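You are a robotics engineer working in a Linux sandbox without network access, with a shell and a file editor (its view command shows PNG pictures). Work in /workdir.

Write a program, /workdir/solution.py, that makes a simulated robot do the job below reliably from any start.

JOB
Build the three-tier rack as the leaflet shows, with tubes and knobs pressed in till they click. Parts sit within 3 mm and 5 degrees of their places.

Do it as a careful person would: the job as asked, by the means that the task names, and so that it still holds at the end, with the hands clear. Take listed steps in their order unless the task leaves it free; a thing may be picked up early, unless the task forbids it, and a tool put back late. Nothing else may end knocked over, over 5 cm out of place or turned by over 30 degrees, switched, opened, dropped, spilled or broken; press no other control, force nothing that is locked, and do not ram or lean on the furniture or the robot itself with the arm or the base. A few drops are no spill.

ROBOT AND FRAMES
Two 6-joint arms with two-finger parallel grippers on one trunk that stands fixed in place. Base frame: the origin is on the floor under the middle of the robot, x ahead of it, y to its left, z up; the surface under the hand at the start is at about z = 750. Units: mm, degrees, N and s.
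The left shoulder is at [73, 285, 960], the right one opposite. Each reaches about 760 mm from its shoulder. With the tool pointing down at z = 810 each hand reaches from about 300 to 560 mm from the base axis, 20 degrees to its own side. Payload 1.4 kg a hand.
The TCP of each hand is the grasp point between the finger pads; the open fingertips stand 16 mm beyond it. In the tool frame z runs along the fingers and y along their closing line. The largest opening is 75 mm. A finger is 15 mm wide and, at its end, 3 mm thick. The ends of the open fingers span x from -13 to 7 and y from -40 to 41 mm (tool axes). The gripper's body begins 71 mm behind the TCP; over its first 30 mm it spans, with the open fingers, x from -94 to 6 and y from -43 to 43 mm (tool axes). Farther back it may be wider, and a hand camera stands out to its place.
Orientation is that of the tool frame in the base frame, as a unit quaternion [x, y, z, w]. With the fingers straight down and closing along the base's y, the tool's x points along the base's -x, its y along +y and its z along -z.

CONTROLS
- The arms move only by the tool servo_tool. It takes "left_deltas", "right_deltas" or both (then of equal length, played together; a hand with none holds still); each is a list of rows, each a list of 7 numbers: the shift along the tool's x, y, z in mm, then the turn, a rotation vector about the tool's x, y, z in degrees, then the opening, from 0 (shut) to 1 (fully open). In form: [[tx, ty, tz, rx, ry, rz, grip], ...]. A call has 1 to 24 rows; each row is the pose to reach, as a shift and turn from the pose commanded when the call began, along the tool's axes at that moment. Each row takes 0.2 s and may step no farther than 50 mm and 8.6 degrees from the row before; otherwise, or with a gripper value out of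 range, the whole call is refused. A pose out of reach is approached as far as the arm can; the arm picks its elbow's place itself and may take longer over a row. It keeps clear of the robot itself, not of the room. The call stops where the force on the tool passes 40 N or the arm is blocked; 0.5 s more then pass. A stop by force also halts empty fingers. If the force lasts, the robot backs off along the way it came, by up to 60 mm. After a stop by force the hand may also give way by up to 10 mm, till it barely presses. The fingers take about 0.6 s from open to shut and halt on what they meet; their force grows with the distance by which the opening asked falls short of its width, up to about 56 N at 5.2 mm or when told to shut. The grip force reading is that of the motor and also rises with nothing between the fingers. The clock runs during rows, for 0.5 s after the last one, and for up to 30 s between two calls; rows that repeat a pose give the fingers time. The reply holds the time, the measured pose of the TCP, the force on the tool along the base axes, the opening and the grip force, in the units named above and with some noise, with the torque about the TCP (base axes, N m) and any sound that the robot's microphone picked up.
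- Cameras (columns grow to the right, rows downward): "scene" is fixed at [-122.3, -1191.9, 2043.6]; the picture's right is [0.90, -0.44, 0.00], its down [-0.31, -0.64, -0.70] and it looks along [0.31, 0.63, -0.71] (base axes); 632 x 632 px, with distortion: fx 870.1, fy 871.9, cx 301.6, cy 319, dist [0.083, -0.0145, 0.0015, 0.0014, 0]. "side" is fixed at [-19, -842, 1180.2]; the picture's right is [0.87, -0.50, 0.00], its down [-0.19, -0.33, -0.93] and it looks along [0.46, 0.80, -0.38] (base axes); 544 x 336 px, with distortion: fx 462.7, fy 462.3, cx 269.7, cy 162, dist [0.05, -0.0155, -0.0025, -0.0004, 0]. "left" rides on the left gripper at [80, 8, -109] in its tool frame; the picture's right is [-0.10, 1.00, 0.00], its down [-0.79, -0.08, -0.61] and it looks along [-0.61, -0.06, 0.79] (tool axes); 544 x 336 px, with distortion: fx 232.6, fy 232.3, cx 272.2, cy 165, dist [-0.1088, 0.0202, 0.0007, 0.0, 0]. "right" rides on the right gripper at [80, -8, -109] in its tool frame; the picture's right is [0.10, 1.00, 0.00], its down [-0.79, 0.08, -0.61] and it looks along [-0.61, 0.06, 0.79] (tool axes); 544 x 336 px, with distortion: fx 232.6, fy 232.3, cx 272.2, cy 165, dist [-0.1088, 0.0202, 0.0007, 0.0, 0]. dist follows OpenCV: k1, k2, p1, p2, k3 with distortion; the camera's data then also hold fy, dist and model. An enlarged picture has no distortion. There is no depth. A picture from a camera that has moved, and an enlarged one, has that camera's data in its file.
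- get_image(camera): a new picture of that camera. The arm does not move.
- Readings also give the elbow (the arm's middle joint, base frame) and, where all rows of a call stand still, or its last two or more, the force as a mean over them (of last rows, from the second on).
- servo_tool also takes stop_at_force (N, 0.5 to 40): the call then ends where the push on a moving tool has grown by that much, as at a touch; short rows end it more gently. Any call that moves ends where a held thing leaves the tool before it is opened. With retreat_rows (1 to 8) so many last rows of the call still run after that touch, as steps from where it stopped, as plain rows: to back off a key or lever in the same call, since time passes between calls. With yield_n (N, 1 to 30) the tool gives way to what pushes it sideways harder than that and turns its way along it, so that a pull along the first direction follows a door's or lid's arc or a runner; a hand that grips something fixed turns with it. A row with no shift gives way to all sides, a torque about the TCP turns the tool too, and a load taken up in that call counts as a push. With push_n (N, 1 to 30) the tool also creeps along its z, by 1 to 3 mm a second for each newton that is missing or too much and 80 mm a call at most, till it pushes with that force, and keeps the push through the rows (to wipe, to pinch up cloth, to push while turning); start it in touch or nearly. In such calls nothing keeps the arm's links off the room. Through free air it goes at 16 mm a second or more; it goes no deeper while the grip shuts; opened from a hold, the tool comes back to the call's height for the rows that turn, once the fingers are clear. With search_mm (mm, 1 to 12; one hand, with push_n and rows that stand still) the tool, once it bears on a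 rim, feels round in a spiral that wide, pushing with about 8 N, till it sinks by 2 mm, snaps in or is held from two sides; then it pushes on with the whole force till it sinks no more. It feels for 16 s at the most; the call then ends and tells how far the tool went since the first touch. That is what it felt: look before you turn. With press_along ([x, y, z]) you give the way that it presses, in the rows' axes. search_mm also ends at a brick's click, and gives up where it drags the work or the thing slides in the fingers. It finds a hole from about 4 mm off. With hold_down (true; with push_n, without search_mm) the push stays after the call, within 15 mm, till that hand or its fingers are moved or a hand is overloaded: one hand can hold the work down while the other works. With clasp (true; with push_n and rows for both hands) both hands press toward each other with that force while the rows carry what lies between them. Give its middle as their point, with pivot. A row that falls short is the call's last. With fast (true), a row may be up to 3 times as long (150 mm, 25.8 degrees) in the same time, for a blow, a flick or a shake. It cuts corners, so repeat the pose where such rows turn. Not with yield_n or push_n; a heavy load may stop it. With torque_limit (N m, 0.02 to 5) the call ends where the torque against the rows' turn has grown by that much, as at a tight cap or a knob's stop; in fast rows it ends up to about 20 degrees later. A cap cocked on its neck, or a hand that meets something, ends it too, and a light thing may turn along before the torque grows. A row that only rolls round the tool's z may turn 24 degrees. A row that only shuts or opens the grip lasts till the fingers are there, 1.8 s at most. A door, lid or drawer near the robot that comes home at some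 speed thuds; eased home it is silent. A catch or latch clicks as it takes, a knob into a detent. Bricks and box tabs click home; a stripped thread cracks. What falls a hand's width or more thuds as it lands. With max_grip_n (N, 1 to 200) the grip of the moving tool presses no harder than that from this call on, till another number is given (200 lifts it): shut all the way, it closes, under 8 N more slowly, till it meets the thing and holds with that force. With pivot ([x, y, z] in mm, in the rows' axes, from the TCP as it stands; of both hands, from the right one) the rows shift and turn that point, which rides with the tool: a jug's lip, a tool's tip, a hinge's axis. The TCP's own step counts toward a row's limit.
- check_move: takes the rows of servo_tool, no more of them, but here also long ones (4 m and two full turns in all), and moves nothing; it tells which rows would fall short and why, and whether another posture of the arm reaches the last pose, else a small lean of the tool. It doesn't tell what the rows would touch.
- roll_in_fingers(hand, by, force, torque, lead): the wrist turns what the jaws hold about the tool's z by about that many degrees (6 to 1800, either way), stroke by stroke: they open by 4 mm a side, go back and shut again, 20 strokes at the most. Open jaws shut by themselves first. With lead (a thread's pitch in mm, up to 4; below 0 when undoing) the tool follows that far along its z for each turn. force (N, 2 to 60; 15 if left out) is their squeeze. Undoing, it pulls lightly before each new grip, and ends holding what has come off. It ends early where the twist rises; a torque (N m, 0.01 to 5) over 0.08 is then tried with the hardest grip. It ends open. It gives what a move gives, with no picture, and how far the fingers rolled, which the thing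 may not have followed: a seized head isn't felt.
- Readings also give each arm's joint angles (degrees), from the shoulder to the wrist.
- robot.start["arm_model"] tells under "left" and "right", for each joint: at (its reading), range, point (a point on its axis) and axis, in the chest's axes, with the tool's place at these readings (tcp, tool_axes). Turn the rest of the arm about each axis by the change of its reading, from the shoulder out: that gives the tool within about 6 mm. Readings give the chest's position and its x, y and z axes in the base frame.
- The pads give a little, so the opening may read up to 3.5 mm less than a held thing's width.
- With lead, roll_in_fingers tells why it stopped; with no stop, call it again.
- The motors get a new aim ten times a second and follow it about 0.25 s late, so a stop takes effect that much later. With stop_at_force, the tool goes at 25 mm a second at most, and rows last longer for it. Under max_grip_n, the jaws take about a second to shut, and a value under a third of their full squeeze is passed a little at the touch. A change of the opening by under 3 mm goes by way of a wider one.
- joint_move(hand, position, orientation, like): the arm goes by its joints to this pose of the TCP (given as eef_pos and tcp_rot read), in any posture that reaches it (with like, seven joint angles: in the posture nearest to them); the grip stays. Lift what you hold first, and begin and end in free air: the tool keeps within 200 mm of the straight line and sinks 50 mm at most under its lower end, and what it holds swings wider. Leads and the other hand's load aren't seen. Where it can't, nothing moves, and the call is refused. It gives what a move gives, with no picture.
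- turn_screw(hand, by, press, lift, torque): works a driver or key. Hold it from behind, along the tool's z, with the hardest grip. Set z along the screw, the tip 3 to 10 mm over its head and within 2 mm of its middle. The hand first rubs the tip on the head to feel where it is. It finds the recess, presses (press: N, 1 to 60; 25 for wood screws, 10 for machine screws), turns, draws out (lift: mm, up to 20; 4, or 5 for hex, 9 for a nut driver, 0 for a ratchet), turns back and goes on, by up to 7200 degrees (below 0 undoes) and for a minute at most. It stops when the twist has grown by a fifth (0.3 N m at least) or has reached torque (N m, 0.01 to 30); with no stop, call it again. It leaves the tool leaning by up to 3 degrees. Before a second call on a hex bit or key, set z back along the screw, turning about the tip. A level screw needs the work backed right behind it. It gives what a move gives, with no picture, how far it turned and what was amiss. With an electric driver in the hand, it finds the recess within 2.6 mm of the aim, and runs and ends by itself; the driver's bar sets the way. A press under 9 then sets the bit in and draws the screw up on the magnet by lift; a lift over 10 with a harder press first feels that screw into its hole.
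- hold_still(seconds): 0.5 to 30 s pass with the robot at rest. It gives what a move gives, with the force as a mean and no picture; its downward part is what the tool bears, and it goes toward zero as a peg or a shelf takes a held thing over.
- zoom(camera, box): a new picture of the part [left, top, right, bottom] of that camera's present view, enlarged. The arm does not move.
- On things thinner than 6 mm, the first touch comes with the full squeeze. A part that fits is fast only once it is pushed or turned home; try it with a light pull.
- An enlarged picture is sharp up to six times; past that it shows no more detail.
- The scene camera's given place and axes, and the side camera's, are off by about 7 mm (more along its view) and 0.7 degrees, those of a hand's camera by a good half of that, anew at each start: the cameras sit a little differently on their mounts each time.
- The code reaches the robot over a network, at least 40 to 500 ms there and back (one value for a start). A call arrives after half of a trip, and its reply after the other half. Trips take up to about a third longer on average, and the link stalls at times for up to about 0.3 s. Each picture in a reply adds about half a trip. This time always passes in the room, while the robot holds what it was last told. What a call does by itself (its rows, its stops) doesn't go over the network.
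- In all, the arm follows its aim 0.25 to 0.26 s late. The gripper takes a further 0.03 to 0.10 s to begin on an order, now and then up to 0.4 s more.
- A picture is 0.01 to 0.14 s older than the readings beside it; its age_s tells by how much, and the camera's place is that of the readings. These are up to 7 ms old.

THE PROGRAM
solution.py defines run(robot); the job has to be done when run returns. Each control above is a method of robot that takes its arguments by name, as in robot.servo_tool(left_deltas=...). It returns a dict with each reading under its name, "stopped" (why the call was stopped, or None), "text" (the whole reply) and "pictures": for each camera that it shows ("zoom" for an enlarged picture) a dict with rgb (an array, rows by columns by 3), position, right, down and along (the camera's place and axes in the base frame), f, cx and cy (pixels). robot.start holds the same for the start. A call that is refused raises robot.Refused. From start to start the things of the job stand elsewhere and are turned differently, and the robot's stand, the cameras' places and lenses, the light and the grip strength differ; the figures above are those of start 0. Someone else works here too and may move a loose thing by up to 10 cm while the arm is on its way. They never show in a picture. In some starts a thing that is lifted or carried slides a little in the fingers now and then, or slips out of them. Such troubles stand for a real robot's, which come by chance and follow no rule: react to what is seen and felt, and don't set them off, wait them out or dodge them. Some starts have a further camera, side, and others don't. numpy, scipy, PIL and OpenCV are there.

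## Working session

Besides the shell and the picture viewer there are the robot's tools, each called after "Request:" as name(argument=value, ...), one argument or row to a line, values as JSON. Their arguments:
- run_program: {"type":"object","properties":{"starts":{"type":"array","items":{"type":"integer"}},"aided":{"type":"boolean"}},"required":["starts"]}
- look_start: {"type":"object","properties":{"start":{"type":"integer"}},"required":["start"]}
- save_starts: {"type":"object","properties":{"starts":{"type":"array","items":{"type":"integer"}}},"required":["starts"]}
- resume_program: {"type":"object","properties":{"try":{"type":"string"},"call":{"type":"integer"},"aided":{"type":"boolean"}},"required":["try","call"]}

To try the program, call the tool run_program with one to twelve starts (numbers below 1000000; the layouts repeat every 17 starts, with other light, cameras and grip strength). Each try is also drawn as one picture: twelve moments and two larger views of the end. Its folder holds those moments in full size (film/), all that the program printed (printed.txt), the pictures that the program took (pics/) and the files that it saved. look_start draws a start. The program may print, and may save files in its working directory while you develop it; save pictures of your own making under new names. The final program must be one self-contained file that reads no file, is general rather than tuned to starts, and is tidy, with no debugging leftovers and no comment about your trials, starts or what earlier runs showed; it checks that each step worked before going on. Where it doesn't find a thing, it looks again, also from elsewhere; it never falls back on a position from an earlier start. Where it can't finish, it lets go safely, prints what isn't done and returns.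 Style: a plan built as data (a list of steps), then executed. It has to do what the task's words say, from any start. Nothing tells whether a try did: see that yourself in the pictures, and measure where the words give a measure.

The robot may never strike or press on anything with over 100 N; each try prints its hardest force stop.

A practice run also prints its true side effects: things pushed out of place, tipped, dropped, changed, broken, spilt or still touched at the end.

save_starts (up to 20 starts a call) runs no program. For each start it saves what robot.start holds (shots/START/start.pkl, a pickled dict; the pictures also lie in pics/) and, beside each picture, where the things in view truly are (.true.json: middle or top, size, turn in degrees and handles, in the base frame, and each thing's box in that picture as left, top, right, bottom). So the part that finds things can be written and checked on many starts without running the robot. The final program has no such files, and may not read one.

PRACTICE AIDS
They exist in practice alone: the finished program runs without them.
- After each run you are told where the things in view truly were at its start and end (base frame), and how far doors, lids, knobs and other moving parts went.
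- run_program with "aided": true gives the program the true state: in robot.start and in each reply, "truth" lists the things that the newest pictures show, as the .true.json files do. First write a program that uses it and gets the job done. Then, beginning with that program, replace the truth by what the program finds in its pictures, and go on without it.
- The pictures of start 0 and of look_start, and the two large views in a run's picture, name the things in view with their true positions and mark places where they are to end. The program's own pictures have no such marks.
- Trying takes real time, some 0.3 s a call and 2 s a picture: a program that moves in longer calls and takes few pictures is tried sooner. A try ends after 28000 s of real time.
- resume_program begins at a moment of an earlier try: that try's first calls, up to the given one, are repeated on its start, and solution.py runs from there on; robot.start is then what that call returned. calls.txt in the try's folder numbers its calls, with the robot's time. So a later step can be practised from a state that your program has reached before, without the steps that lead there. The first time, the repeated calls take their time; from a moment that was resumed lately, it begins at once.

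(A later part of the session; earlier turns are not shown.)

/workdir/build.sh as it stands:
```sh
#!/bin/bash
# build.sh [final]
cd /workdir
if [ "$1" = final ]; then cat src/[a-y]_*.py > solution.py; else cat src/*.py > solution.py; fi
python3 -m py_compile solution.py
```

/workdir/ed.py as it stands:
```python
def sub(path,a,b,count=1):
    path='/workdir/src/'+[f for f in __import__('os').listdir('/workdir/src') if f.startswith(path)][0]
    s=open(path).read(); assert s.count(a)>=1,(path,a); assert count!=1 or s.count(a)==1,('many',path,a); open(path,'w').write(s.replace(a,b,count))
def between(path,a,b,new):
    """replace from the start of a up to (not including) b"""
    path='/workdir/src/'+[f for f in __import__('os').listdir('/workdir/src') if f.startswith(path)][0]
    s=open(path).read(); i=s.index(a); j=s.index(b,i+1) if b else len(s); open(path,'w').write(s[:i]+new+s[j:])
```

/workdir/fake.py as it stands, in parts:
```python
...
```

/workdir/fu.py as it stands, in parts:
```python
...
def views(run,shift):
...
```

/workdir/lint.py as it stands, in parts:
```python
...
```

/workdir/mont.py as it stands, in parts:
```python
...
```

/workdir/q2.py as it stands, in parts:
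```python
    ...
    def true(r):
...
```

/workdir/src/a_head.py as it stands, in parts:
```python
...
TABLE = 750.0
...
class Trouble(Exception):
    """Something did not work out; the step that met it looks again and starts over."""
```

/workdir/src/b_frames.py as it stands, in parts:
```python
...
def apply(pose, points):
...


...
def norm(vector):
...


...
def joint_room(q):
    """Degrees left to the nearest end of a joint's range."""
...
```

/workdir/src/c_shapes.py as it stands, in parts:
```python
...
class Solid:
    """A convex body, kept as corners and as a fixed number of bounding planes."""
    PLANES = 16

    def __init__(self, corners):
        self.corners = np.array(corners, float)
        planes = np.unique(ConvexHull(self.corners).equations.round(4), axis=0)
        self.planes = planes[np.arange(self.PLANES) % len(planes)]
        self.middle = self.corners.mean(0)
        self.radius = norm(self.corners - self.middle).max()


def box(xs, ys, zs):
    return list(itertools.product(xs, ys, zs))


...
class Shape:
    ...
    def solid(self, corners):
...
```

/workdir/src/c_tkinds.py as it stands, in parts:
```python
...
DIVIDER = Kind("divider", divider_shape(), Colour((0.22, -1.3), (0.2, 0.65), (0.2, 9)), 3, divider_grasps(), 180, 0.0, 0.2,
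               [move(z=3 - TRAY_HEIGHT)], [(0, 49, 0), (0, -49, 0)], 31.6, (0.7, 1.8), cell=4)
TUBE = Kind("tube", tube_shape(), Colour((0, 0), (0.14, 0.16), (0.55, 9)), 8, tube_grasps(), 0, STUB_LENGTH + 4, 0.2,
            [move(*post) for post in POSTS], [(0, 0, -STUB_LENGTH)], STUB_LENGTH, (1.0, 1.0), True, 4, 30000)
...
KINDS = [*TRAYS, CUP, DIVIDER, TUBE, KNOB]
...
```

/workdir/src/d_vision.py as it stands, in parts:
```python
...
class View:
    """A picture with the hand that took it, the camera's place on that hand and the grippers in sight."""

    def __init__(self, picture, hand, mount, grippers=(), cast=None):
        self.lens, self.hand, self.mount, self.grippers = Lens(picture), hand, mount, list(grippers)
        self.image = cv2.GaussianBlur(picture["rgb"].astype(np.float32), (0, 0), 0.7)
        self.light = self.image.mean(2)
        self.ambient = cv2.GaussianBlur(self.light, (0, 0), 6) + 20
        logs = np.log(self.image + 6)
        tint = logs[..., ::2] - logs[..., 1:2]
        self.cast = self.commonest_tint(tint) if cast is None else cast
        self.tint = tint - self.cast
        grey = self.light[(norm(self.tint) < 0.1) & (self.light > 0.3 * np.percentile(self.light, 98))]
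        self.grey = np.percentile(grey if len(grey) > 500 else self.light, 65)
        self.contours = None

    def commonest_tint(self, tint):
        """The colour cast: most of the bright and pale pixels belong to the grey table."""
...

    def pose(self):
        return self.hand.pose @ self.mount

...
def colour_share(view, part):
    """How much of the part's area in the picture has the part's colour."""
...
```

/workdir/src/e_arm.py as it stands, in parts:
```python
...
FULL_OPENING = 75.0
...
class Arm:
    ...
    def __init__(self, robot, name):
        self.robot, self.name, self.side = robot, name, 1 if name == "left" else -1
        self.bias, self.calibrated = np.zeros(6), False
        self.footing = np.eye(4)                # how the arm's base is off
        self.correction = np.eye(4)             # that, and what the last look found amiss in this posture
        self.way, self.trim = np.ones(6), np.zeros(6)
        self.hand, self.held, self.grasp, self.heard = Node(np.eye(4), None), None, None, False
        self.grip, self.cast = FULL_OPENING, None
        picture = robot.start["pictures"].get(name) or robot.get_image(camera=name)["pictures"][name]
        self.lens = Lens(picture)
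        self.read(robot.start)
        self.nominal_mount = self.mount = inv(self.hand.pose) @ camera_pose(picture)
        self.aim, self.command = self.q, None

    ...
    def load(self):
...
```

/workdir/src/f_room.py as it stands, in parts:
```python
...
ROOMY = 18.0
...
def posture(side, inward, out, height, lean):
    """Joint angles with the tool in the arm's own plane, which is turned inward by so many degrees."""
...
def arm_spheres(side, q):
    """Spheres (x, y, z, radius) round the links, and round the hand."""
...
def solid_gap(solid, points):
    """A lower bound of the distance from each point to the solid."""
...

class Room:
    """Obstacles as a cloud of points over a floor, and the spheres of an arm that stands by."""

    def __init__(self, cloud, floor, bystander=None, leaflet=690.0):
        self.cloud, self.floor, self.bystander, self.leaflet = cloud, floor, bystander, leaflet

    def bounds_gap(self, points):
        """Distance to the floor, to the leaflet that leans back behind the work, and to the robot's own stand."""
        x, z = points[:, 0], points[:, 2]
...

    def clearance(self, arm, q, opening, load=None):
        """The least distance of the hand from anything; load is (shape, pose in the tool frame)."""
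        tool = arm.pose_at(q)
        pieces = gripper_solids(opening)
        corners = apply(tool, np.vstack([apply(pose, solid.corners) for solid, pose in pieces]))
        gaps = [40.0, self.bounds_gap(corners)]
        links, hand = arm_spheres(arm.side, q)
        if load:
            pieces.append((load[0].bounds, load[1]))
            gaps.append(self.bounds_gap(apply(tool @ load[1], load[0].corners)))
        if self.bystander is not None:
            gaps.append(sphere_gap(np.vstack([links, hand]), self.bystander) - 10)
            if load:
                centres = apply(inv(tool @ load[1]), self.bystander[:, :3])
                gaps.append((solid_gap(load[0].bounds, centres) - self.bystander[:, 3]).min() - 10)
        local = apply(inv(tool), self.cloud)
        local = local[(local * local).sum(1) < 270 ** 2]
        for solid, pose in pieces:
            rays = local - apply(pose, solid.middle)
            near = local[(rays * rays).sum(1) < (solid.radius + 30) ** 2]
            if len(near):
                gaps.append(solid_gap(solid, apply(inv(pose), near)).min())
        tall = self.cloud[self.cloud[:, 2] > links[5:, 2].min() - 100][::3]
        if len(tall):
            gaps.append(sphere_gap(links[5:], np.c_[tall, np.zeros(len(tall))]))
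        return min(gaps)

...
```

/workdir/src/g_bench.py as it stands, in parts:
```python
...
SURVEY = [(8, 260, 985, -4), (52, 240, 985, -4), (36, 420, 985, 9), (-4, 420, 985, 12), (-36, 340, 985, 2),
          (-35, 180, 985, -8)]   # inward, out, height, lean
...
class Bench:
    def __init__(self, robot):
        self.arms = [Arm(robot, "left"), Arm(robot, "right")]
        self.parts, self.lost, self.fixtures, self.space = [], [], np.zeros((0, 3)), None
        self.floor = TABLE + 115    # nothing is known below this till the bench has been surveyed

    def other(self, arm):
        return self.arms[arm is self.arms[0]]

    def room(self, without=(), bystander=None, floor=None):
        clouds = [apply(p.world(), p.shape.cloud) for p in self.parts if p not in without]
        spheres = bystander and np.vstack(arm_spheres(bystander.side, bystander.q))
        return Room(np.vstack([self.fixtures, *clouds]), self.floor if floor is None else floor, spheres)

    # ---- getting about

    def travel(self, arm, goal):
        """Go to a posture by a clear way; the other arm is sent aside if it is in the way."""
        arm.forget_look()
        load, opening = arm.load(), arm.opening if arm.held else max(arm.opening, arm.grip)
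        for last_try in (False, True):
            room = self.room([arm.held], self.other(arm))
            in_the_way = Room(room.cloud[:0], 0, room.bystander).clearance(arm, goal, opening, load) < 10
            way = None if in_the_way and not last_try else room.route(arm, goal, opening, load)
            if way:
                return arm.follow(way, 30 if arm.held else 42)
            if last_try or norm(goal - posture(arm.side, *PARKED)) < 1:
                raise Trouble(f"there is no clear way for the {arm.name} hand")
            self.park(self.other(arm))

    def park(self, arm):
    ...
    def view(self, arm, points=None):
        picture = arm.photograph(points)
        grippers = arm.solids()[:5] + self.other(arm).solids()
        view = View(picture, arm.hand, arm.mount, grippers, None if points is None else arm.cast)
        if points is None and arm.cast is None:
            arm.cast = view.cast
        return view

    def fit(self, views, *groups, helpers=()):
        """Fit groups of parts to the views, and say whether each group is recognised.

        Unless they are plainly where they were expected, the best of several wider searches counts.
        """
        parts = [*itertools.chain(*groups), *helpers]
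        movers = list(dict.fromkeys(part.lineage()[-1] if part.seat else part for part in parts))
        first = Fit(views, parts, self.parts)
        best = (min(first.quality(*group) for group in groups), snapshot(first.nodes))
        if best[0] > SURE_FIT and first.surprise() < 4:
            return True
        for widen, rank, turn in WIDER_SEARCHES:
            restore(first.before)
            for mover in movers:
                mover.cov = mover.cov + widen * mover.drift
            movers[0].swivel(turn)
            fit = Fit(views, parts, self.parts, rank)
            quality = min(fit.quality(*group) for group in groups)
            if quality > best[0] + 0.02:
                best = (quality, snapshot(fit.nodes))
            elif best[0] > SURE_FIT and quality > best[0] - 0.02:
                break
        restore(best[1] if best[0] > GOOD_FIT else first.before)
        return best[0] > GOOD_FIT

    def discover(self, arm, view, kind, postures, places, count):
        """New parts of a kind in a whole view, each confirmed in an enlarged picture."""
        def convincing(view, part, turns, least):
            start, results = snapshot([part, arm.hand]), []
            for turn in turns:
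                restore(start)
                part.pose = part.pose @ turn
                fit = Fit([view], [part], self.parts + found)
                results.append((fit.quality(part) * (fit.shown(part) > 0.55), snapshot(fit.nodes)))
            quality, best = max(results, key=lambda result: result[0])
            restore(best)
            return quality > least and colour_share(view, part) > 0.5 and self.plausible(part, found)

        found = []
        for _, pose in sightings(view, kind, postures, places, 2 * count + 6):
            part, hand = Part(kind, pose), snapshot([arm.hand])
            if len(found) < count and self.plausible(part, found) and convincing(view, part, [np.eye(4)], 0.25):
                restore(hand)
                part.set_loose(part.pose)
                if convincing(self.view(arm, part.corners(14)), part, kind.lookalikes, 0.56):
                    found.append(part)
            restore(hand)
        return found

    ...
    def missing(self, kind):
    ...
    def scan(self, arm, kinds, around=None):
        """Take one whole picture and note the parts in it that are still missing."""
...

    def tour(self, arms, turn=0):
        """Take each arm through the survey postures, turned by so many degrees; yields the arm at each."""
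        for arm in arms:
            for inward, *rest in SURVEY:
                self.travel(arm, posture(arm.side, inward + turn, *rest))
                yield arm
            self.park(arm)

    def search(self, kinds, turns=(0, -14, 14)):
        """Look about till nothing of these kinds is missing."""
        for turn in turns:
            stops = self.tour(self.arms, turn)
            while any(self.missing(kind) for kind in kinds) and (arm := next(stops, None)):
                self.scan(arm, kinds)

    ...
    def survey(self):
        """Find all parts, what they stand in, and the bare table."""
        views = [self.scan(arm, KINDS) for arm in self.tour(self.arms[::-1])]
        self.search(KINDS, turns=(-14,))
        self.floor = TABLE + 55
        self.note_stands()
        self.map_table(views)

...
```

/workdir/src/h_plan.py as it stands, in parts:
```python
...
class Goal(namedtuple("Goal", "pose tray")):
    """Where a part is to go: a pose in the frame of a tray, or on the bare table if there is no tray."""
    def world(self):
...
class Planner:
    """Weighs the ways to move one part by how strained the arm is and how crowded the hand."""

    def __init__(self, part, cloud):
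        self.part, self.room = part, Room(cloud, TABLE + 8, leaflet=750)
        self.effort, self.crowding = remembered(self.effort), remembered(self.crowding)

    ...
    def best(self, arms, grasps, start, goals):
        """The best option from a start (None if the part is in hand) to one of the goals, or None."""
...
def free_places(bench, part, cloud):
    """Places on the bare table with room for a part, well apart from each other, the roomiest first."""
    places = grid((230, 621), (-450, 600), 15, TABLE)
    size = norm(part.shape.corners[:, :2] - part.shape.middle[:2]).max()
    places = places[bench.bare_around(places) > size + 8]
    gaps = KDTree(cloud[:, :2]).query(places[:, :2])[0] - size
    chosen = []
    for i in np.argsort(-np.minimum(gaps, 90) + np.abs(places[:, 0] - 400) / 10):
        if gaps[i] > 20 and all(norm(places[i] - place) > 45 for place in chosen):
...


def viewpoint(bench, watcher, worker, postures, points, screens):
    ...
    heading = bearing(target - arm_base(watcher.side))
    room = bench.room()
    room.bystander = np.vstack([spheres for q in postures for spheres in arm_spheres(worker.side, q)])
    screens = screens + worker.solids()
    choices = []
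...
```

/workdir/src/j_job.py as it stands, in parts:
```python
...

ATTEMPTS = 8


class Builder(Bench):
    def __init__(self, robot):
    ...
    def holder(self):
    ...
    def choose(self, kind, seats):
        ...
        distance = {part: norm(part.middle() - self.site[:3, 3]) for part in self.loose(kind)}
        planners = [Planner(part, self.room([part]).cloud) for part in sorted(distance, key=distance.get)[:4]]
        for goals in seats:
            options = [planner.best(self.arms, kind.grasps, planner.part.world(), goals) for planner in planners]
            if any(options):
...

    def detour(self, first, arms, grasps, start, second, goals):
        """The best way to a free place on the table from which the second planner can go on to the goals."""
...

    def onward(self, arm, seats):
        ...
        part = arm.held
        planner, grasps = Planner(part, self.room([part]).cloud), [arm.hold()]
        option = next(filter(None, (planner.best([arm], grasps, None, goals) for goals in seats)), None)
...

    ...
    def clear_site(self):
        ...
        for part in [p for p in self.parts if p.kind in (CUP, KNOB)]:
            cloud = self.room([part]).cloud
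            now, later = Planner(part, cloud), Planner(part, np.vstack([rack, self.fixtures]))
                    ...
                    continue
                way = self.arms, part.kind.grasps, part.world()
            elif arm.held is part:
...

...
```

```bash
cd /workdir && python3 - <<'E'
import json,glob,numpy as np
for n in range(17):
    f=[f for f in glob.glob(f'shots/{n}/**/*.true.json',recursive=True) if 'scene' in f][0]
    T=json.load(open(f))
    P=lambda t:np.array(t['centre'])
    tubes=np.array([P(t) for t in T if 'tube' in t['name']])
    s=tubes.mean(0)[:2]-[532.5,-350]
    print(n,len(tubes),'shift',s.round(0),*[f"{t['name'].split()[0][:4]}{tuple((P(t)[:2]-s).round(0).astype(int).tolist())}" for t in T if 'tube' not in t['name'] and 'divid' not in t['name']])
E
sed -n 160,200p runs/016_start6/log.txt | cut -c1-220; sed -n 100,192p runs/016_start8/log.txt | cut -c1-150 | grep -v "part tube"
```

```text
[150 273s] grip right 36 36.2 miss [-4.   3.8  0.2 -0.2 -0.5  0.9]
[151 273s]   fit236 r0 0.07s s1.8 knob 0.21[0.22/62] [ 206.4   71.3  763.6] col 0.08
[151 273s]   fit237 r1 0.07s s2.5 knob 0.18[0.19/62] [ 204.    76.6  765.2] col 0.02
[151 273s]   fit238 r0 0.08s s1.4 knob 0.12[0.12/63] [ 213.    76.7  766.2] col 0.29
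[151 273s]   fit239 r0 0.08s s0.9 knob 0.16[0.17/64] [ 207.7   75.8  767.7] col 0.06
[151 273s]   fit240 r0 0.08s s1.4 knob 0.17[0.18/63] [ 209.5   71.5  773.3] col 0.06
[151 273s]   fit241 r1 0.08s s2.6 knob 0.16[0.17/63] [ 203.2   84.9  765.2] col 0.02
[151 273s]   fit242 r0 0.08s s1.1 knob 0.17[0.18/63] [ 207.7   77.1  766.2] col 0.03
[151 273s]   fit243 r0 0.07s s0.9 knob 0.17[0.18/66] [ 207.8   74.8  765.9] col 0.05
[151 273s]   fit244 r2 0.08s s1.6 knob 0.16[0.17/62] [ 196.2   74.4  768.1] col 0.03
[151 273s]   fit245 r0 0.08s s2.3 knob 0.18[0.19/63] [ 205.7   78.5  766. ] col 0.04
[151 273s]   fit246 r0 0.09s s1.1 knob 0.22[0.23/63] [ 207.9   76.7  765.7] col 0.01
[153 273s]   fit248 r0 0.07s s3.1 knob 0.31[0.33/51] [ 208.5   27.4  746.8] col 0.29
[154 273s]   fit254 r0 0.08s s2.5 knob 0.32[0.34/52] [ 208.5   33.5  747. ] col 0.23
[154 273s] TROUBLE Trouble('the knob is not where it was') clear_site|pick|locate
[155 280s] travel left [ 315.9  266.4  983.5] hd -8 lean 5 miss [ 1.6 -0.2  1.3]
[157 280s]   fit258 r0 0.07s s2.5 knob 0.40[0.43/51] [ 207.5  164.3  750.6] col 0.90
[158 280s]   fit262 r0 0.20s s2.3 knob 0.27[0.29/52] [ 209.8  138.8  776.6] col 0.79
[159 280s]   fit264 r0 0.07s s1.3 knob 0.24[0.26/53] [ 189.1  132.4  771.4] col 0.60
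[160 280s]   fit266 r0 0.07s s1.8 knob 0.27[0.30/43] [ 277.2  288.   768.4] col 0.07
[161 288s] travel right [ 288.7 -371.3 1005.5] hd -16 lean 26 miss [ 2.9  7.  -3.7]
[162 291s] travel left [ 208.4  111.8  983.9] hd -52 lean 4 miss [-0.6  1.4  0.5]
[164 291s]   fit268 r0 0.06s s1.5 knob 0.43[0.46/52] [ 195.5   44.7  768.5] col 0.49
[165 291s]   fit271 r0 0.04s s1.7 knob 0.25[0.27/50] [ 178.    60.2  767.2] col 0.18
[166 291s]   fit273 r0 0.06s s0.9 knob 0.51[0.55/46] [ 203.4   91.3  772.4] col 0.73
[167 291s]   fit275 r0 0.05s s1.7 knob 0.46[0.50/50] [ 195.7   59.4  768.2] col 0.79
[168 291s]   fit277 r0 0.05s s1.6 knob 0.43[0.47/54] [195.4  -0.7 766.4] col 0.49
[169 291s]   fit280 r0 0.07s s1.3 knob 0.38[0.41/53] [ 197.9   37.8  761.8] col 0.58
[170 299s] travel left [ 396.9   56.9  983.5] hd -36 lean 8 miss [ 2.9 -1.4  0.7]
[172 299s]   fit282 r0 0.05s s2.0 knob 0.41[0.43/68] [600.4 -74.9 761.6] col 0.87
[173 299s]   fit284 r0 0.06s s2.3 knob 0.37[0.39/68] [ 673.6   70.6  757.1] col 0.58
[174 304s] travel left [ 478.8  333.7  983.7] hd 5 lean 12 miss [ 0.2 -2.1  1.2]
[176 304s]   fit292 r0 0.05s s0.9 knob 0.37[0.40/70] [ 728.5  187.8  763.3] col 0.29
[177 308s] travel left [ 332.7  503.5  985.2] hd 36 lean 2 miss [ 2.4 -1.4  0.1]
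[179 312s] travel left [ 206.   406.1  986.1] hd 36 lean 8 miss [ 1.5 -0.5 -1. ]
[181 312s]   fit306 r0 0.03s s1.6 knob 0.83[0.92/36] [ 465.1  580.4  764.8] col 0.99
[182 312s]   fit311 r0 0.05s s3.0 knob 0.42[0.45/46] [ 177.4  297.2  769.3] col 0.17
[183 317s] travel left [  291.5   366.4  1001.6] hd 15 lean 25 miss [ 0.4 -2.  -1.7]
[184 319s] travel right [ 314.9 -273.7  987.3] hd 6 lean 4 miss [ 2.5  7.7 -1.1]
[186 319s]   fit316 r0 0.07s s1.2 knob 0.39[0.42/49] [ 208.6 -180.6  767.5] col 0.97
[187 319s]   fit319 r0 0.06s s1.1 knob 0.39[0.42/49] [ 208.6 -181.   768.2] col 0.96
[82 143s]   fit170 r0 0.12s s0.2 pink 0.79[0.80/380] [ 502.3  294.1  794. ] col 0.97
[83 143s]   fit172 r0 0.14s s0.2 cream 0.83[0.83/528] [ 362.7  302.1  795.9] col 0.66
[84 143s]   fit175 r0 0.07s s2.1 knob 0.40[0.42/68] [ 537.7  476.9  770.1] col 0.67
[85 143s]   fit180 r0 0.04s s1.8 knob 0.40[0.43/68] [ 541.3  478.9  766.8] col 0.67
[86 154s] travel left [ 209.   112.7  985.2] hd -52 lean 3 miss [-0.2  1.8  0.3]
[88 154s]   fit185 r0 0.07s s2.4 knob 0.25[0.27/46] [ 168.1  151.7  770.2] col 0.29
[89 154s]   fit188 r0 0.05s s0.7 knob 0.31[0.34/46] [ 176.9  140.4  766.2] col 0.01
[90 154s]   fit190 r0 0.10s s0.8 knob 0.26[0.28/51] [ 177.3   57.3  766.1] col 0.76
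[91 161s] travel left [ 399.1   57.6  986.3] hd -36 lean 9 miss [ 1.7 -0.8 -0.6]
[93 165s] travel left [ 479.5  333.6  985.1] hd 4 lean 12 miss [ 0.5 -0.7  0.1]
[95 165s]   fit198 r0 0.07s s1.7 knob 0.23[0.24/69] [ 695.9  161.2  766.2] col 0.43
[96 165s]   fit200 r0 0.10s s1.7 knob 0.39[0.41/66] [ 537.4  480.3  779.8] col 0.73
[97 165s]   fit203 r0 0.09s s1.7 knob 0.32[0.34/66] [ 541.   482.7  775.4] col 0.67
[98 165s]   fit207 r0 0.09s s1.7 knob 0.33[0.35/66] [ 541.8  481.1  775.7] col 0.69
[99 173s] travel left [ 336.7  503.1  984.7] hd 35 lean 2 miss [-0.6  0.4  0.2]
[101 173s]   fit210 r0 0.06s s2.5 knob 0.39[0.41/68] [ 526.9  658.1  779.5] col 0.68
[102 173s]   fit213 r0 0.10s s2.7 knob 0.40[0.42/68] [ 529.1  659.4  777.1] col 0.70
[103 173s]   fit216 r0 0.10s s1.4 knob 0.45[0.48/68] [ 529.9  661.   776.7] col 0.64
[104 180s] travel left [ 208.8  407.4  984.3] hd 34 lean 8 miss [-0.3 -0.5  0.7]
[106 180s]   fit221 r0 0.06s s1.2 knob 0.45[0.48/61] [ 534.1  481.1  766.7] col 0.66
[107 180s]   fit223 r0 0.06s s1.0 knob 0.39[0.42/60] [ 536.3  481.8  764.8] col 0.66
[108 180s]   fit225 r0 0.08s s1.3 knob 0.38[0.41/46] [ 169.1  306.9  768.3] col 0.04
[109 180s]   fit228 r0 0.12s s0.9 knob 0.25[0.27/46] [ 168.7  347.5  766.9] col 0.02
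[110 180s]   fit230 r0 0.06s s1.2 knob 0.37[0.40/57] [ 527.6  479.5  772.5] col 0.62
[111 189s] travel left [  293.1   362.5  1001.4] hd 14 lean 25 miss [-0.3  3.3 -1.2]
[112 191s] travel left [ 317.7  329.2  984. ] hd 6 lean 5 miss [ 1.9  1.6  1.1]
[114 196s] travel left [ 249.8  153.   985.1] hd -38 lean 4 miss [ 0.4  2.9  0.4]
[116 196s]   fit241 r0 0.04s s1.0 knob 0.44[0.47/46] [ 158.8  165.   772.4] col 0.44
[117 196s]   fit243 r0 0.05s s1.1 knob 0.34[0.37/41] [ 265.9  183.9  773.4] col 0.53
[118 196s]   fit245 r0 0.10s s1.6 knob 0.23[0.24/68] [ 161.3 -142.6  764.8] col 0.49
[119 196s]   fit248 r0 0.10s s1.3 knob 0.31[0.33/52] [ 162.1   71.1  765.9] col 0.45
[120 196s]   fit251 r0 0.10s s2.0 knob 0.13[0.14/47] [ 160.5  119.1  771.2] col 0.98
[121 204s] travel left [ 449.9  146.2  985.1] hd -22 lean 9 miss [ 0.6  0.1  0.4]
[123 204s]   fit253 r0 0.07s s0.6 knob 0.29[0.30/68] [ 712.7  219.   764.1] col 0.58
[124 204s]   fit255 r0 0.09s s1.2 knob 0.36[0.38/69] [ 701.1   25.   766.8] col 0.63
[125 210s] travel left [ 460.8  433.2  983.9] hd 17 lean 12 miss [-0.3  0.3  1.1]
[127 210s]   fit261 r0 0.09s s1.3 knob 0.29[0.31/65] [ 535.4  485.8  780.3] col 0.62
[128 210s]   fit264 r0 0.09s s1.5 knob 0.24[0.25/68] [ 542.6  677.7  762.2] col 0.69
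[129 210s]   fit266 r0 0.11s s1.9 knob 0.35[0.38/68] [ 541.6  673.6  763.2] col 0.68
[130 217s] travel left [ 279.8  564.9  985.8] hd 50 lean 2 miss [-0.2 -0.8 -0.9]
[132 217s]   fit272 r0 0.06s s4.5 knob 0.53[0.56/68] [ 513.1  498.6  790. ] col 0.62
[133 217s]   fit274 r0 0.04s s1.5 knob 0.47[0.50/54] [ 531.7  673.6  775.2] col 0.47
[134 217s]   fit276 r0 0.06s s3.8 knob 0.51[0.54/68] [ 511.9  498.7  791.2] col 0.56
[135 217s]   fit278 r0 0.07s s1.2 knob 0.23[0.25/48] [ 526.9  666.3  771.4] col 0.68
[136 217s]   fit280 r0 0.08s s4.1 knob 0.46[0.48/68] [ 513.7  497.4  788.9] col 0.59
[137 217s]   fit282 r0 0.05s s1.5 knob 0.44[0.47/56] [ 538.8  677.6  768.5] col 0.51
[138 217s]   fit285 r0 0.07s s4.5 knob 0.50[0.53/68] [ 515.3  498.7  787.9] col 0.58
[139 228s] travel left [ 180.3  439.5  985.9] hd 48 lean 8 miss [-1.1 -0.  -0.9]
[141 232s] travel left [  291.9   364.4  1003. ] hd 15 lean 25 miss [ 0.9  1.4 -2.9]
[142 234s] travel right [ 315.  -328.2  984.3] hd -6 lean 5 miss [ 2.6 -2.5  0.6]
[144 234s]   fit295 r0 0.04s s0.6 knob 0.87[0.94/50] [ 347.5 -285.5  767. ] col 0.10
[145 234s]   fit298 r0 0.09s s2.7 knob 0.16[0.17/66] [ 405.5 -542.2  771.1] col 0.05
[146 234s]   fit302 r0 0.06s s1.1 knob 0.25[0.27/52] [ 627.8 -395.2  771.6] col 0.97
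[147 241s] travel right [ 248.6 -154.2  985.1] hd 38 lean 4 miss [-0.4 -1.6 -0.4]
[149 241s]   fit304 r0 0.04s s1.0 knob 0.79[0.85/53] [ 351.5 -286.5  768.3] col 0.38
[150 241s]   fit307 r0 0.07s s1.5 knob 0.42[0.45/45] [ 164.9 -159.1  772.2] col 0.94
[151 241s]   fit310 r0 0.07s s2.4 knob 0.10[0.11/45] [ 163.7 -165.7  769.7] col 0.88
[152 248s] travel right [ 445.  -145.9  983.1] hd 22 lean 8 miss [ 3.5 -0.3  0.8]
[154 248s]   fit314 r0 0.05s s0.9 knob 0.35[0.39/40] [ 366.9   32.   767.4] col 0.93
[155 248s]   fit319 r0 0.09s s1.5 knob 0.32[0.34/68] [695.1 -36.7 762.8] col 0.69
[156 254s] travel right [ 458.4 -430.5  982.2] hd -18 lean 12 miss [ 0.1 -2.8  2.4]
[158 254s]   fit323 r0 0.04s s1.1 knob 0.18[0.19/68] [ 703.6 -480.   772. ] col 0.26
[159 254s]   fit327 r0 0.09s s1.1 knob 0.19[0.21/66] [ 621.9 -368.3  764.7] col 0.85
[160 254s]   fit331 r0 0.05s s1.2 knob 0.14[0.14/69] [ 707.9 -480.6  769.6] col 0.27
[161 260s] travel right [ 278.1 -563.1  984.7] hd -50 lean 2 miss [-0.4 -0.9  1.1]
[163 260s]   fit333 r0 0.06s s1.0 knob 0.26[0.28/68] [ 576.4 -445.8  766.2] col 0.93
[164 260s]   fit336 r0 0.09s s2.6 knob 0.05[0.05/55] [ 399.8 -558.6  769.1] col 0.05
[165 260s]   fit342 r0 0.07s s0.9 knob 0.24[0.25/68] [ 576.1 -445.6  770.5] col 0.93
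[166 267s] travel right [ 179.2 -436.9  987.2] hd -49 lean 8 miss [-2.  -2.5 -1.4]
[168 267s]   fit344 r0 0.04s s0.6 knob 0.81[0.86/66] [ 346.  -282.8  766.7] col 0.49
[169 272s] travel right [ 290.9 -364.3 1001.4] hd -14 lean 25 miss [ 0.1 -1.3 -1.3]
[169 272s] part green tray [ 445.7   38.5  773. ] yaw 0.5 tilt 0.1 bottom 749.9
[169 272s] part cup [ 287.8   96.5  768.6] yaw 83.2 tilt 1.3 bottom 744.3
[169 272s] part divider [ 287.4 -181.   780.2] yaw 90.9 tilt 0.5 bottom 756.8
[169 272s] part divider [ 288.5 -251.   780.4] yaw 90.8 tilt 0.5 bottom 757.3
[169 272s] part divider [ 289.5 -321.2  781.3] yaw 90.9 tilt 0.7 bottom 757.9
[169 272s] part knob [312.2 -16.9 761.3] yaw 0.3 tilt 0.9 bottom 745.7
[169 272s] part knob [ 639.7 -262.2  758.2] yaw -0.2 tilt 0.7 bottom 742.6
[169 272s] part knob [ 351.2 -133.9  770.8] yaw 0.0 tilt 0.4 bottom 755.3
[169 272s] part cup [ 236.7  163.8  777. ] yaw -77.5 tilt 13.9 bottom 749.7
[169 272s] part pink tray [ 502.   294.2  775. ] yaw 86.8 tilt 0.7 bottom 755.1
[169 272s] part cream tray [ 362.5  302.2  776.9] yaw 86.8 tilt 0.7 bottom 757.1
[169 272s] missing {'knob': 1}
[169 272s] site [300. -30. 796.] 14.999999999999998
[169 272s] PICK knob at [312.2 -16.9 761.3] left cost 9.8 pick [311.4 -15.7 776.7] hd -60 lean 11 place [ 393.7  583.9  781.8] hd 40 lean 12 TABLETraceback (most recent call last):
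  File "<stdin>", line 6, in <module>
TypeError: string indices must be integers, not 'str'
```

```bash
cd /workdir && grep -n "knob 0.[5-9]" runs/016_start6/log.txt | head -20 | cut -c1-140;  grep -n "knob 0.[5-9]" runs/016_start8/log.txt | head -8 | cut -c1-140; python3 -c "
import json,glob
f=[f for f in glob.glob('shots/0/**/*.true.json',recursive=True) if 'scene' in f];print(f);d=json.load(open(f[0]));print(type(d), list(d)[:5] if isinstance(d,dict) else '')"
```

```text
53:[45 64s]   fit56 r0 0.03s s1.1 knob 0.76[0.82/54] [ 416.2 -158.6  770.7] col 0.96
54:[46 64s]   fit58 r0 0.04s s0.4 knob 0.81[0.89/45] [432.6 -85.1 768.5] col 0.97
64:[57 84s]   fit91 r0 0.04s s1.7 knob 0.77[0.82/68] [ 472.8 -325.1  765.4] col 0.75
73:[67 99s]   fit115 r0 0.06s s5.5 knob 0.55[0.58/67] [606.4 -88.4 752.8] col 0.95
81:[77 115s]   fit148 r0 0.07s s0.8 knob 0.53[0.57/50] [ 501.7 -177.7  767. ] col 0.49
98:[90 132s]   fit196 r0 0.07s s1.8 knob 0.73[0.90/18] [ 452.5  146.4  770. ] col 0.00
101:[94 145s]   fit208 r0 0.09s s1.5 knob 0.52[0.57/46] [ 196.5  101.6  766.2] col 0.62
105:[98 145s]   fit217 r0 0.06s s2.4 knob 0.61[0.66/50] [ 206.5   69.8  767.1] col 0.56
137:[111 179s]   fit226 r0 0.04s s1.4 knob 0.81[0.86/67] [ 417.6 -159.2  773.3] col 0.48
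138:[114 184s]   fit227 r0 0.04s s0.9 knob 0.85[0.89/69] [ 419.1 -157.9  773. ] col 0.65
140:[118 190s]   fit228 r0 0.04s s0.9 knob 0.81[0.88/46] [ 415.1 -156.   832.7] col 0.88
143:[121 200s]   fit229 r0 0.03s s0.6 knob 0.81[0.88/46] [ 468.1  585.1  829.8] col 0.90
145:[127 211s]   fit230 r0 0.05s s1.1 knob 0.88[0.93/68] [ 471.3  586.8  765.4] col 0.97
149:[131 222s]   fit231 r0 0.04s s1.8 knob 0.88[0.94/66] [434.1 -86.3 772. ] col 0.93
150:[133 225s]   fit232 r0 0.04s s0.8 knob 0.88[0.93/70] [435.  -84.6 772.1] col 0.94
152:[137 231s]   fit233 r0 0.04s s0.5 knob 0.82[0.89/48] [433.4 -82.7 836.1] col 0.96
155:[140 240s]   fit234 r0 0.03s s0.2 knob 0.86[0.93/49] [ 273.1  540.4  827.9] col 0.79
157:[148 253s]   fit235 r0 0.04s s1.1 knob 0.85[0.90/65] [ 274.9  541.7  765.4] col 0.99
184:[166 291s]   fit273 r0 0.06s s0.9 knob 0.51[0.55/46] [ 203.4   91.3  772.4] col 0.73
195:[181 312s]   fit306 r0 0.03s s1.6 knob 0.83[0.92/36] [ 465.1  580.4  764.8] col 0.99
73:[52 73s]   fit65 r0 0.04s s0.8 knob 0.81[0.85/67] [312.2 -16.9 758.8] col 0.98
74:[53 73s]   fit67 r0 0.04s s1.5 knob 0.87[0.92/68] [ 639.7 -262.2  755.7] col 0.92
75:[54 73s]   fit69 r0 0.04s s1.0 knob 0.78[0.84/54] [ 351.2 -133.9  768.3] col 0.98
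79:[59 100s]   fit90 r0 0.04s s0.9 knob 0.74[0.79/62] [ 350.9 -286.1  769.5] col 0.39
96:[77 135s]   fit161 r0 0.05s s0.8 knob 0.82[0.87/63] [ 346.3 -283.8  767. ] col 0.47
140:[132 217s]   fit272 r0 0.06s s4.5 knob 0.53[0.56/68] [ 513.1  498.6  790. ] col 0.62
142:[134 217s]   fit276 r0 0.06s s3.8 knob 0.51[0.54/68] [ 511.9  498.7  791.2] col 0.56
146:[138 217s]   fit285 r0 0.07s s4.5 knob 0.50[0.53/68] [ 515.3  498.7  787.9] col 0.58
['shots/0/pics/000_scene.true.json']
<class 'dict'> ['time_s', 'things']
```

```bash
cd /workdir && python3 - <<'E'
import json,glob,numpy as np
for n in range(17):
    f=[f for f in glob.glob(f'shots/{n}/**/*.true.json',recursive=True) if 'scene' in f][0]
    T=json.load(open(f))['things']
    P=lambda t:np.array(t['centre'])
    tubes=np.array([P(t) for t in T if 'tube' in t['name']])
    s=tubes.mean(0)[:2]-[532.5,-350]
    print(n,len(tubes),'shift',s.round(0),*[f"{t['name'].split()[0][:4]}{tuple((P(t)[:2]-s).round(0).astype(int).tolist())}" for t in T if 'tube' not in t['name'] and 'divid' not in t['name']])
E
python3 mont.py v/m.png 3 450 runs/016_start8/f090.jpg runs/016_start8/f161.jpg runs/016_start8/f295.jpg runs/016_start6/f217.jpg runs/016_start6/f226.jpg runs/016_start6/f196.jpg
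```

```text
0 8 shift [0. 0.] gree(500, -53) pink(564, 156) crea(400, 215) hang(353, 70) hang(313, -79)
1 8 shift [-50. 200.] gree(490, -100) pink(631, 256) crea(376, 157) hang(369, 401) hang(282, -146)
2 8 shift [ -9. 201.] gree(501, -17) pink(634, 246) crea(409, 214) hang(305, 77) hang(290, 345)
3 8 shift [0. 0.] gree(400, -97) pink(546, 224) crea(406, 235) hang(306, 216) hang(464, 61)
4 8 shift [ 0. 50.] gree(504, -57) pink(590, 267) crea(400, 215) hang(356, -9) hang(248, 115)
5 8 shift [  0. 100.] gree(371, -50) pink(541, 228) crea(404, 256) hang(288, 353) hang(253, 195)
6 8 shift [  0. 150.] gree(483, -87) pink(547, 231) crea(337, 168) hang(392, 329) hang(516, 68)
7 8 shift [0. 0.] gree(523, -22) pink(534, 240) crea(332, 232) hang(276, 7) hang(328, -127)
8 8 shift [-57.  98.] gree(502, -65) pink(565, 190) crea(425, 198) hang(292, 66) hang(349, -5)
9 8 shift [ 0. 50.] gree(533, -40) pink(540, 215) crea(338, 281) hang(374, -48) hang(277, -63)
10 8 shift [  0. 100.] gree(407, -79) pink(535, 209) crea(399, 194) hang(239, 280) hang(269, 27)
11 8 shift [ 0. 50.] gree(419, -77) pink(530, 205) crea(390, 207) hang(397, 370) hang(260, 7)
12 8 shift [-50. 200.] gree(355, -77) pink(543, 209) crea(403, 215) hang(255, 253) hang(520, 24)
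13 8 shift [  0. 100.] gree(354, -137) pink(534, 239) crea(394, 244) hang(278, -21) hang(545, -105)
14 8 shift [-50. 100.] gree(532, -49) pink(586, 281) crea(398, 299) hang(368, -109) hang(332, 80)
15 8 shift [  0. 100.] gree(473, -45) pink(580, 273) crea(403, 244) hang(285, 49) hang(270, 157)
16 8 shift [  0. 100.] gree(392, -73) pink(616, 258) crea(402, 221) hang(269, 295) hang(273, 55)
```

View /workdir/v/m.png

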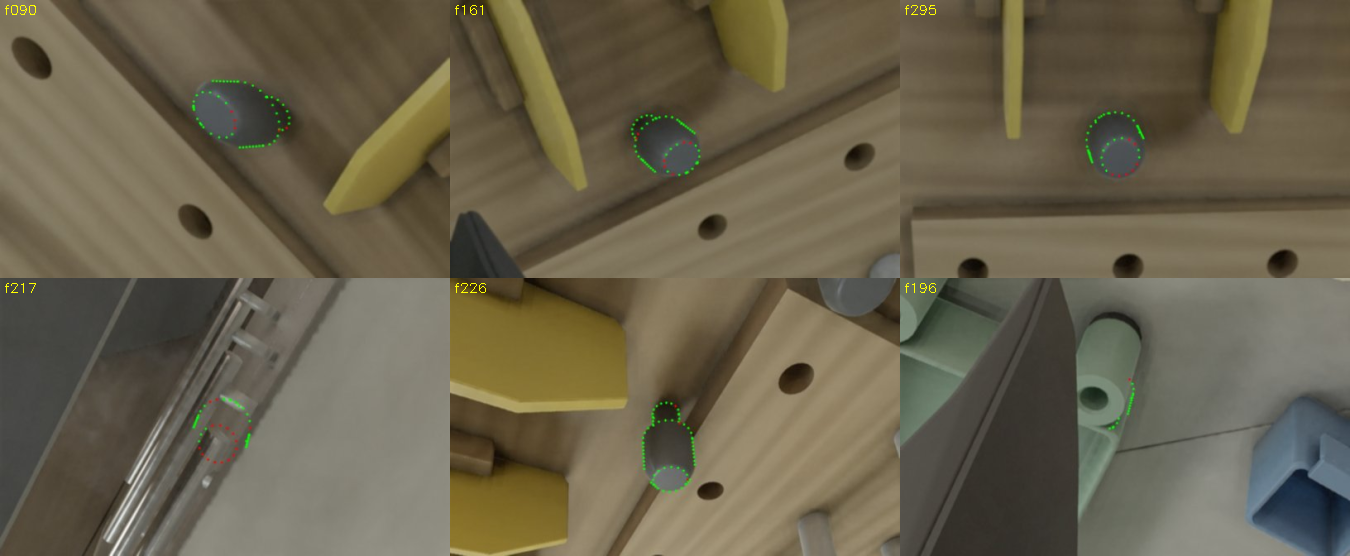

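```bash
cd /workdir && python3 - <<'E'
from ed import *
# ---- colour balance from the first whole view
sub('d_','def __init__(self, picture, hand, mount, grippers=(), cast=None):','def __init__(self, picture, hand, mount, grippers=(), balance=None):')
between('d_','        self.cast = self.commonest_tint(tint) if cast is None else cast','    def pose(self):','''        self.cast, self.grey = balance or self.table_look(tint)
        self.tint, self.contours = tint - self.cast, None

    def table_look(self, tint):
        """The colour cast and the table's lightness: most of the bright and pale pixels belong to the grey table."""
        pale = tint[::3, ::3][self.light[::3, ::3] > np.median(self.light)]
        counts, a, b = np.histogram2d(*pale.T, bins=40, range=[(-0.3, 0.3)] * 2)
        i, j = np.unravel_index(cv2.GaussianBlur(counts, (0, 0), 2).argmax(), counts.shape)
        cast = np.array([a[i:i + 2].mean(), b[j:j + 2].mean()], np.float32)
        grey = self.light[(norm(tint - cast) < 0.1) & (self.light > 0.3 * np.percentile(self.light, 98))]
        return cast, np.percentile(grey if len(grey) > 500 else self.light, 65)

''')
sub('e_','self.grip, self.cast = FULL_OPENING, None','self.grip, self.balance = FULL_OPENING, None')
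between('g_','        view = View(picture, arm.hand, arm.mount, grippers, None if','    def fit(self','''        view = View(picture, arm.hand, arm.mount, grippers, None if points is None else arm.balance)
        arm.balance = arm.balance or (view.cast, view.grey)
        return view

''')
sub('g_','part, kind.lookalikes, 0.56):','part, kind.lookalikes, 0.5 + 3 / kind.shape.radius):')
sub('g_','colour_share(view, part) > 0.5 and','colour_share(view, part) > 0.4 and')
# ---- furniture
between('f_','class Room:','    def clearance(','''def furniture(block_places):
    """What stands round the work, as solids to keep out of, for the block of tubes at any of these places."""
    trolley = box((52, 500), (705, 1400), (TABLE, 1500))
    leaflet = box((120, 500), (105, 545), (TABLE,)) + box((275, 500), (105, 545), (TABLE + 310,))
    laundry = box((-15, 500), (-600, -180), (TABLE, TABLE + 150))
    return [Solid([np.add(corner, (*place, 0)) for corner in corners for place in block_places])
            for corners in (trolley, leaflet, laundry)]


class Room(namedtuple("Room", "cloud floor furniture bystander")):
    """Obstacles: a cloud of points over a floor, the furniture, and the spheres of an arm that stands by."""

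    def bounds_gap(self, points):
        """Distance to the floor, to the furniture and to the robot's own stand."""
        x, z = points[:, 0], points[:, 2]
        return min((z - self.floor).min(), np.maximum(x - 115, z - 1010).min(),
                   *(solid_gap(solid, points).min() for solid in self.furniture))

''')
sub('f_','''        corners = apply(tool, np.vstack([apply(pose, solid.corners) for solid, pose in pieces]))
        gaps = [40.0, self.bounds_gap(corners)]
        links, hand = arm_spheres(arm.side, q)
''','''        links, hand = arm_spheres(arm.side, q)
        gaps = [40.0, self.bounds_gap(apply(tool, np.vstack([apply(pose, solid.skin) for solid, pose in pieces])))]
        gaps += [(solid_gap(solid, links[:, :3]) - links[:, 3]).min() for solid in self.furniture]
''')
sub('f_','load[0].corners)))','load[0].bounds.skin)))')
sub('c_shapes','''        self.radius = norm(self.corners - self.middle).max()


def box''','''        self.radius = norm(self.corners - self.middle).max()
        self.skin = np.array([(a + b) / 2 for a, b in itertools.combinations_with_replacement(self.corners, 2)])


def box''')
sub('c_shapes','''"""A convex body, kept as corners and as a fixed number of bounding planes."""''','''"""A convex body, kept as corners, as points halfway between them and as a fixed number of bounding planes."""''')
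sub('g_','''        self.floor = TABLE + 115    # nothing is known below this till the bench has been surveyed
''','''        self.floor = TABLE + 115    # nothing is known below this till the bench has been surveyed
        self.furniture = furniture(box((470, 540), (-355, -145)))
''')
sub('c_shapes','''def box(xs, ys, zs):
    return list(itertools.product(xs, ys, zs))''','''def box(*extents):
    return list(itertools.product(*extents))''')
between('g_','    def room(self','    # ---- getting about','''    def room(self, without=(), bystander=None):
        clouds = [apply(p.world(), p.shape.cloud) for p in self.parts if p not in without]
        spheres = bystander and np.vstack(arm_spheres(bystander.side, bystander.q))
        return Room(np.vstack([self.fixtures, *clouds]), self.floor, self.furniture, spheres)

''')
sub('g_','Room(room.cloud[:0], 0, room.bystander).clearance','Room(room.cloud[:0], 0, [], room.bystander).clearance')
between('g_','    def tour(self','    def search(self','''    def tour(self, arms, turn=0):
        """Take each arm through the survey postures, turned by so many degrees; yields the arm at each."""
        for arm in arms:
            for inward, out, height, lean in SURVEY:
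                choices = [posture(arm.side, inward + turn, out - back, height + rise, lean + rise / 4)
                           for rise in (0, 50, 100) for back in (0, 30, 60, 90)]
                clear = (q for q in choices if joint_room(q) > 1 and self.room().clearance(arm, q, FULL_OPENING) > ROOMY)
                if (q := next(clear, None)) is not None:
                    self.travel(arm, q)
                    yield arm
            self.park(arm)

''')
sub('g_','''        views = [self.scan(arm, KINDS) for arm in self.tour(self.arms[::-1])]
''','''        views = []
        for arm in self.tour(self.arms[::-1]):
            views.append(self.scan(arm, KINDS))
            if not self.missing(TUBE):
                self.furniture = furniture([np.mean([p.pose[:2, 3] for p in self.parts if p.kind is TUBE], 0)])
''')
sub('h_','''    def __init__(self, part, cloud):
        self.part, self.room = part, Room(cloud, TABLE + 8, leaflet=750)''','''    def __init__(self, part, room):
        self.part, self.room = part, room._replace(floor=TABLE + 8)''')
sub('h_','''    room = bench.room()
    room.bystander = np.vstack([spheres for q in postures for spheres in arm_spheres(worker.side, q)])
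''','''    room = bench.room()._replace(bystander=np.vstack([spheres for q in postures for spheres in arm_spheres(worker.side, q)]))
''')
sub('h_','np.argsort(-np.minimum(gaps, 90) + np.abs(places[:, 0] - 400) / 10)','np.argsort(-np.minimum(gaps, 70) + np.abs(places[:, :2] - (400, 0)) @ (0.1, 0.05))')
sub('j_','Planner(part, self.room([part]).cloud) for part in sorted','Planner(part, self.room([part])) for part in sorted')
sub('j_','planner, grasps = Planner(part, self.room([part]).cloud)','planner, grasps = Planner(part, self.room([part]))')
between('j_','        for goals in seats:\n            options','    def detour(','''        options = [option._replace(cost=option.cost + 1.5 * rank + distance[planner.part] / 100)
                   for rank, goals in enumerate(seats) for planner in planners
                   if (option := planner.best(self.arms, kind.grasps, planner.part.world(), goals))]
        for planner in planners if kind not in (TUBE, DIVIDER) else ():
            if all(option.cost > AWKWARD for option in options):
                option = self.detour(planner, self.arms, kind.grasps, planner.part.world(), planner, sum(seats, []))
                options += [option._replace(cost=option.cost + 3)] if option else []
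        if not options:
            raise Trouble(f"there is no way to take a {kind.name} to its place")
        return min(options, key=lambda option: option.cost)

''')
sub('j_','ATTEMPTS = 8\n','ATTEMPTS = 8\nAWKWARD = 9.0   # the cost above which a stop on the way is considered\n')
between('j_','            cloud = self.room([part]).cloud','                way = self.arms','''            room, arm = self.room([part]), self.holder()
            now, later = Planner(part, room), Planner(part, room._replace(cloud=np.vstack([rack, self.fixtures])))
            if arm is None:
                gap = KDTree(rack[:, :2]).query(apply(part.world(), part.shape.cloud)[:, :2])[0].min()
                lift = later.best(self.arms, part.kind.grasps, None, [Goal(part.world(), None)])
                if gap > 120 or (gap > 22 and lift and lift.cost < 5):
                    continue
''')
E
./build.sh && python3 lint.py; grep -n "cast" src/*.py cs.py | head -20
```

```text
undefined set()
unused {'persistent_load', 'glob', 'pics', 'persistent_id'}
no such attr set()
src/d_vision.py:64:        self.cast, self.grey = balance or self.table_look(tint)
src/d_vision.py:65:        self.tint, self.contours = tint - self.cast, None
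src/d_vision.py:68:        """The colour cast and the table's lightness: most of the bright and pale pixels belong to the grey table."""
src/d_vision.py:72:        cast = np.array([a[i:i + 2].mean(), b[j:j + 2].mean()], np.float32)
src/d_vision.py:73:        grey = self.light[(norm(tint - cast) < 0.1) & (self.light > 0.3 * np.percentile(self.light, 98))]
src/d_vision.py:74:        return cast, np.percentile(grey if len(grey) > 500 else self.light, 65)
src/g_bench.py:108:        arm.balance = arm.balance or (view.cast, view.grey)
cs.py:21:        views.append(View(pic,ns[v['hand']],v['mount'],sol[v['arm']][:5]+sol[1-v['arm']],v['cast']));views[-1].rgb=pic['rgb']
```

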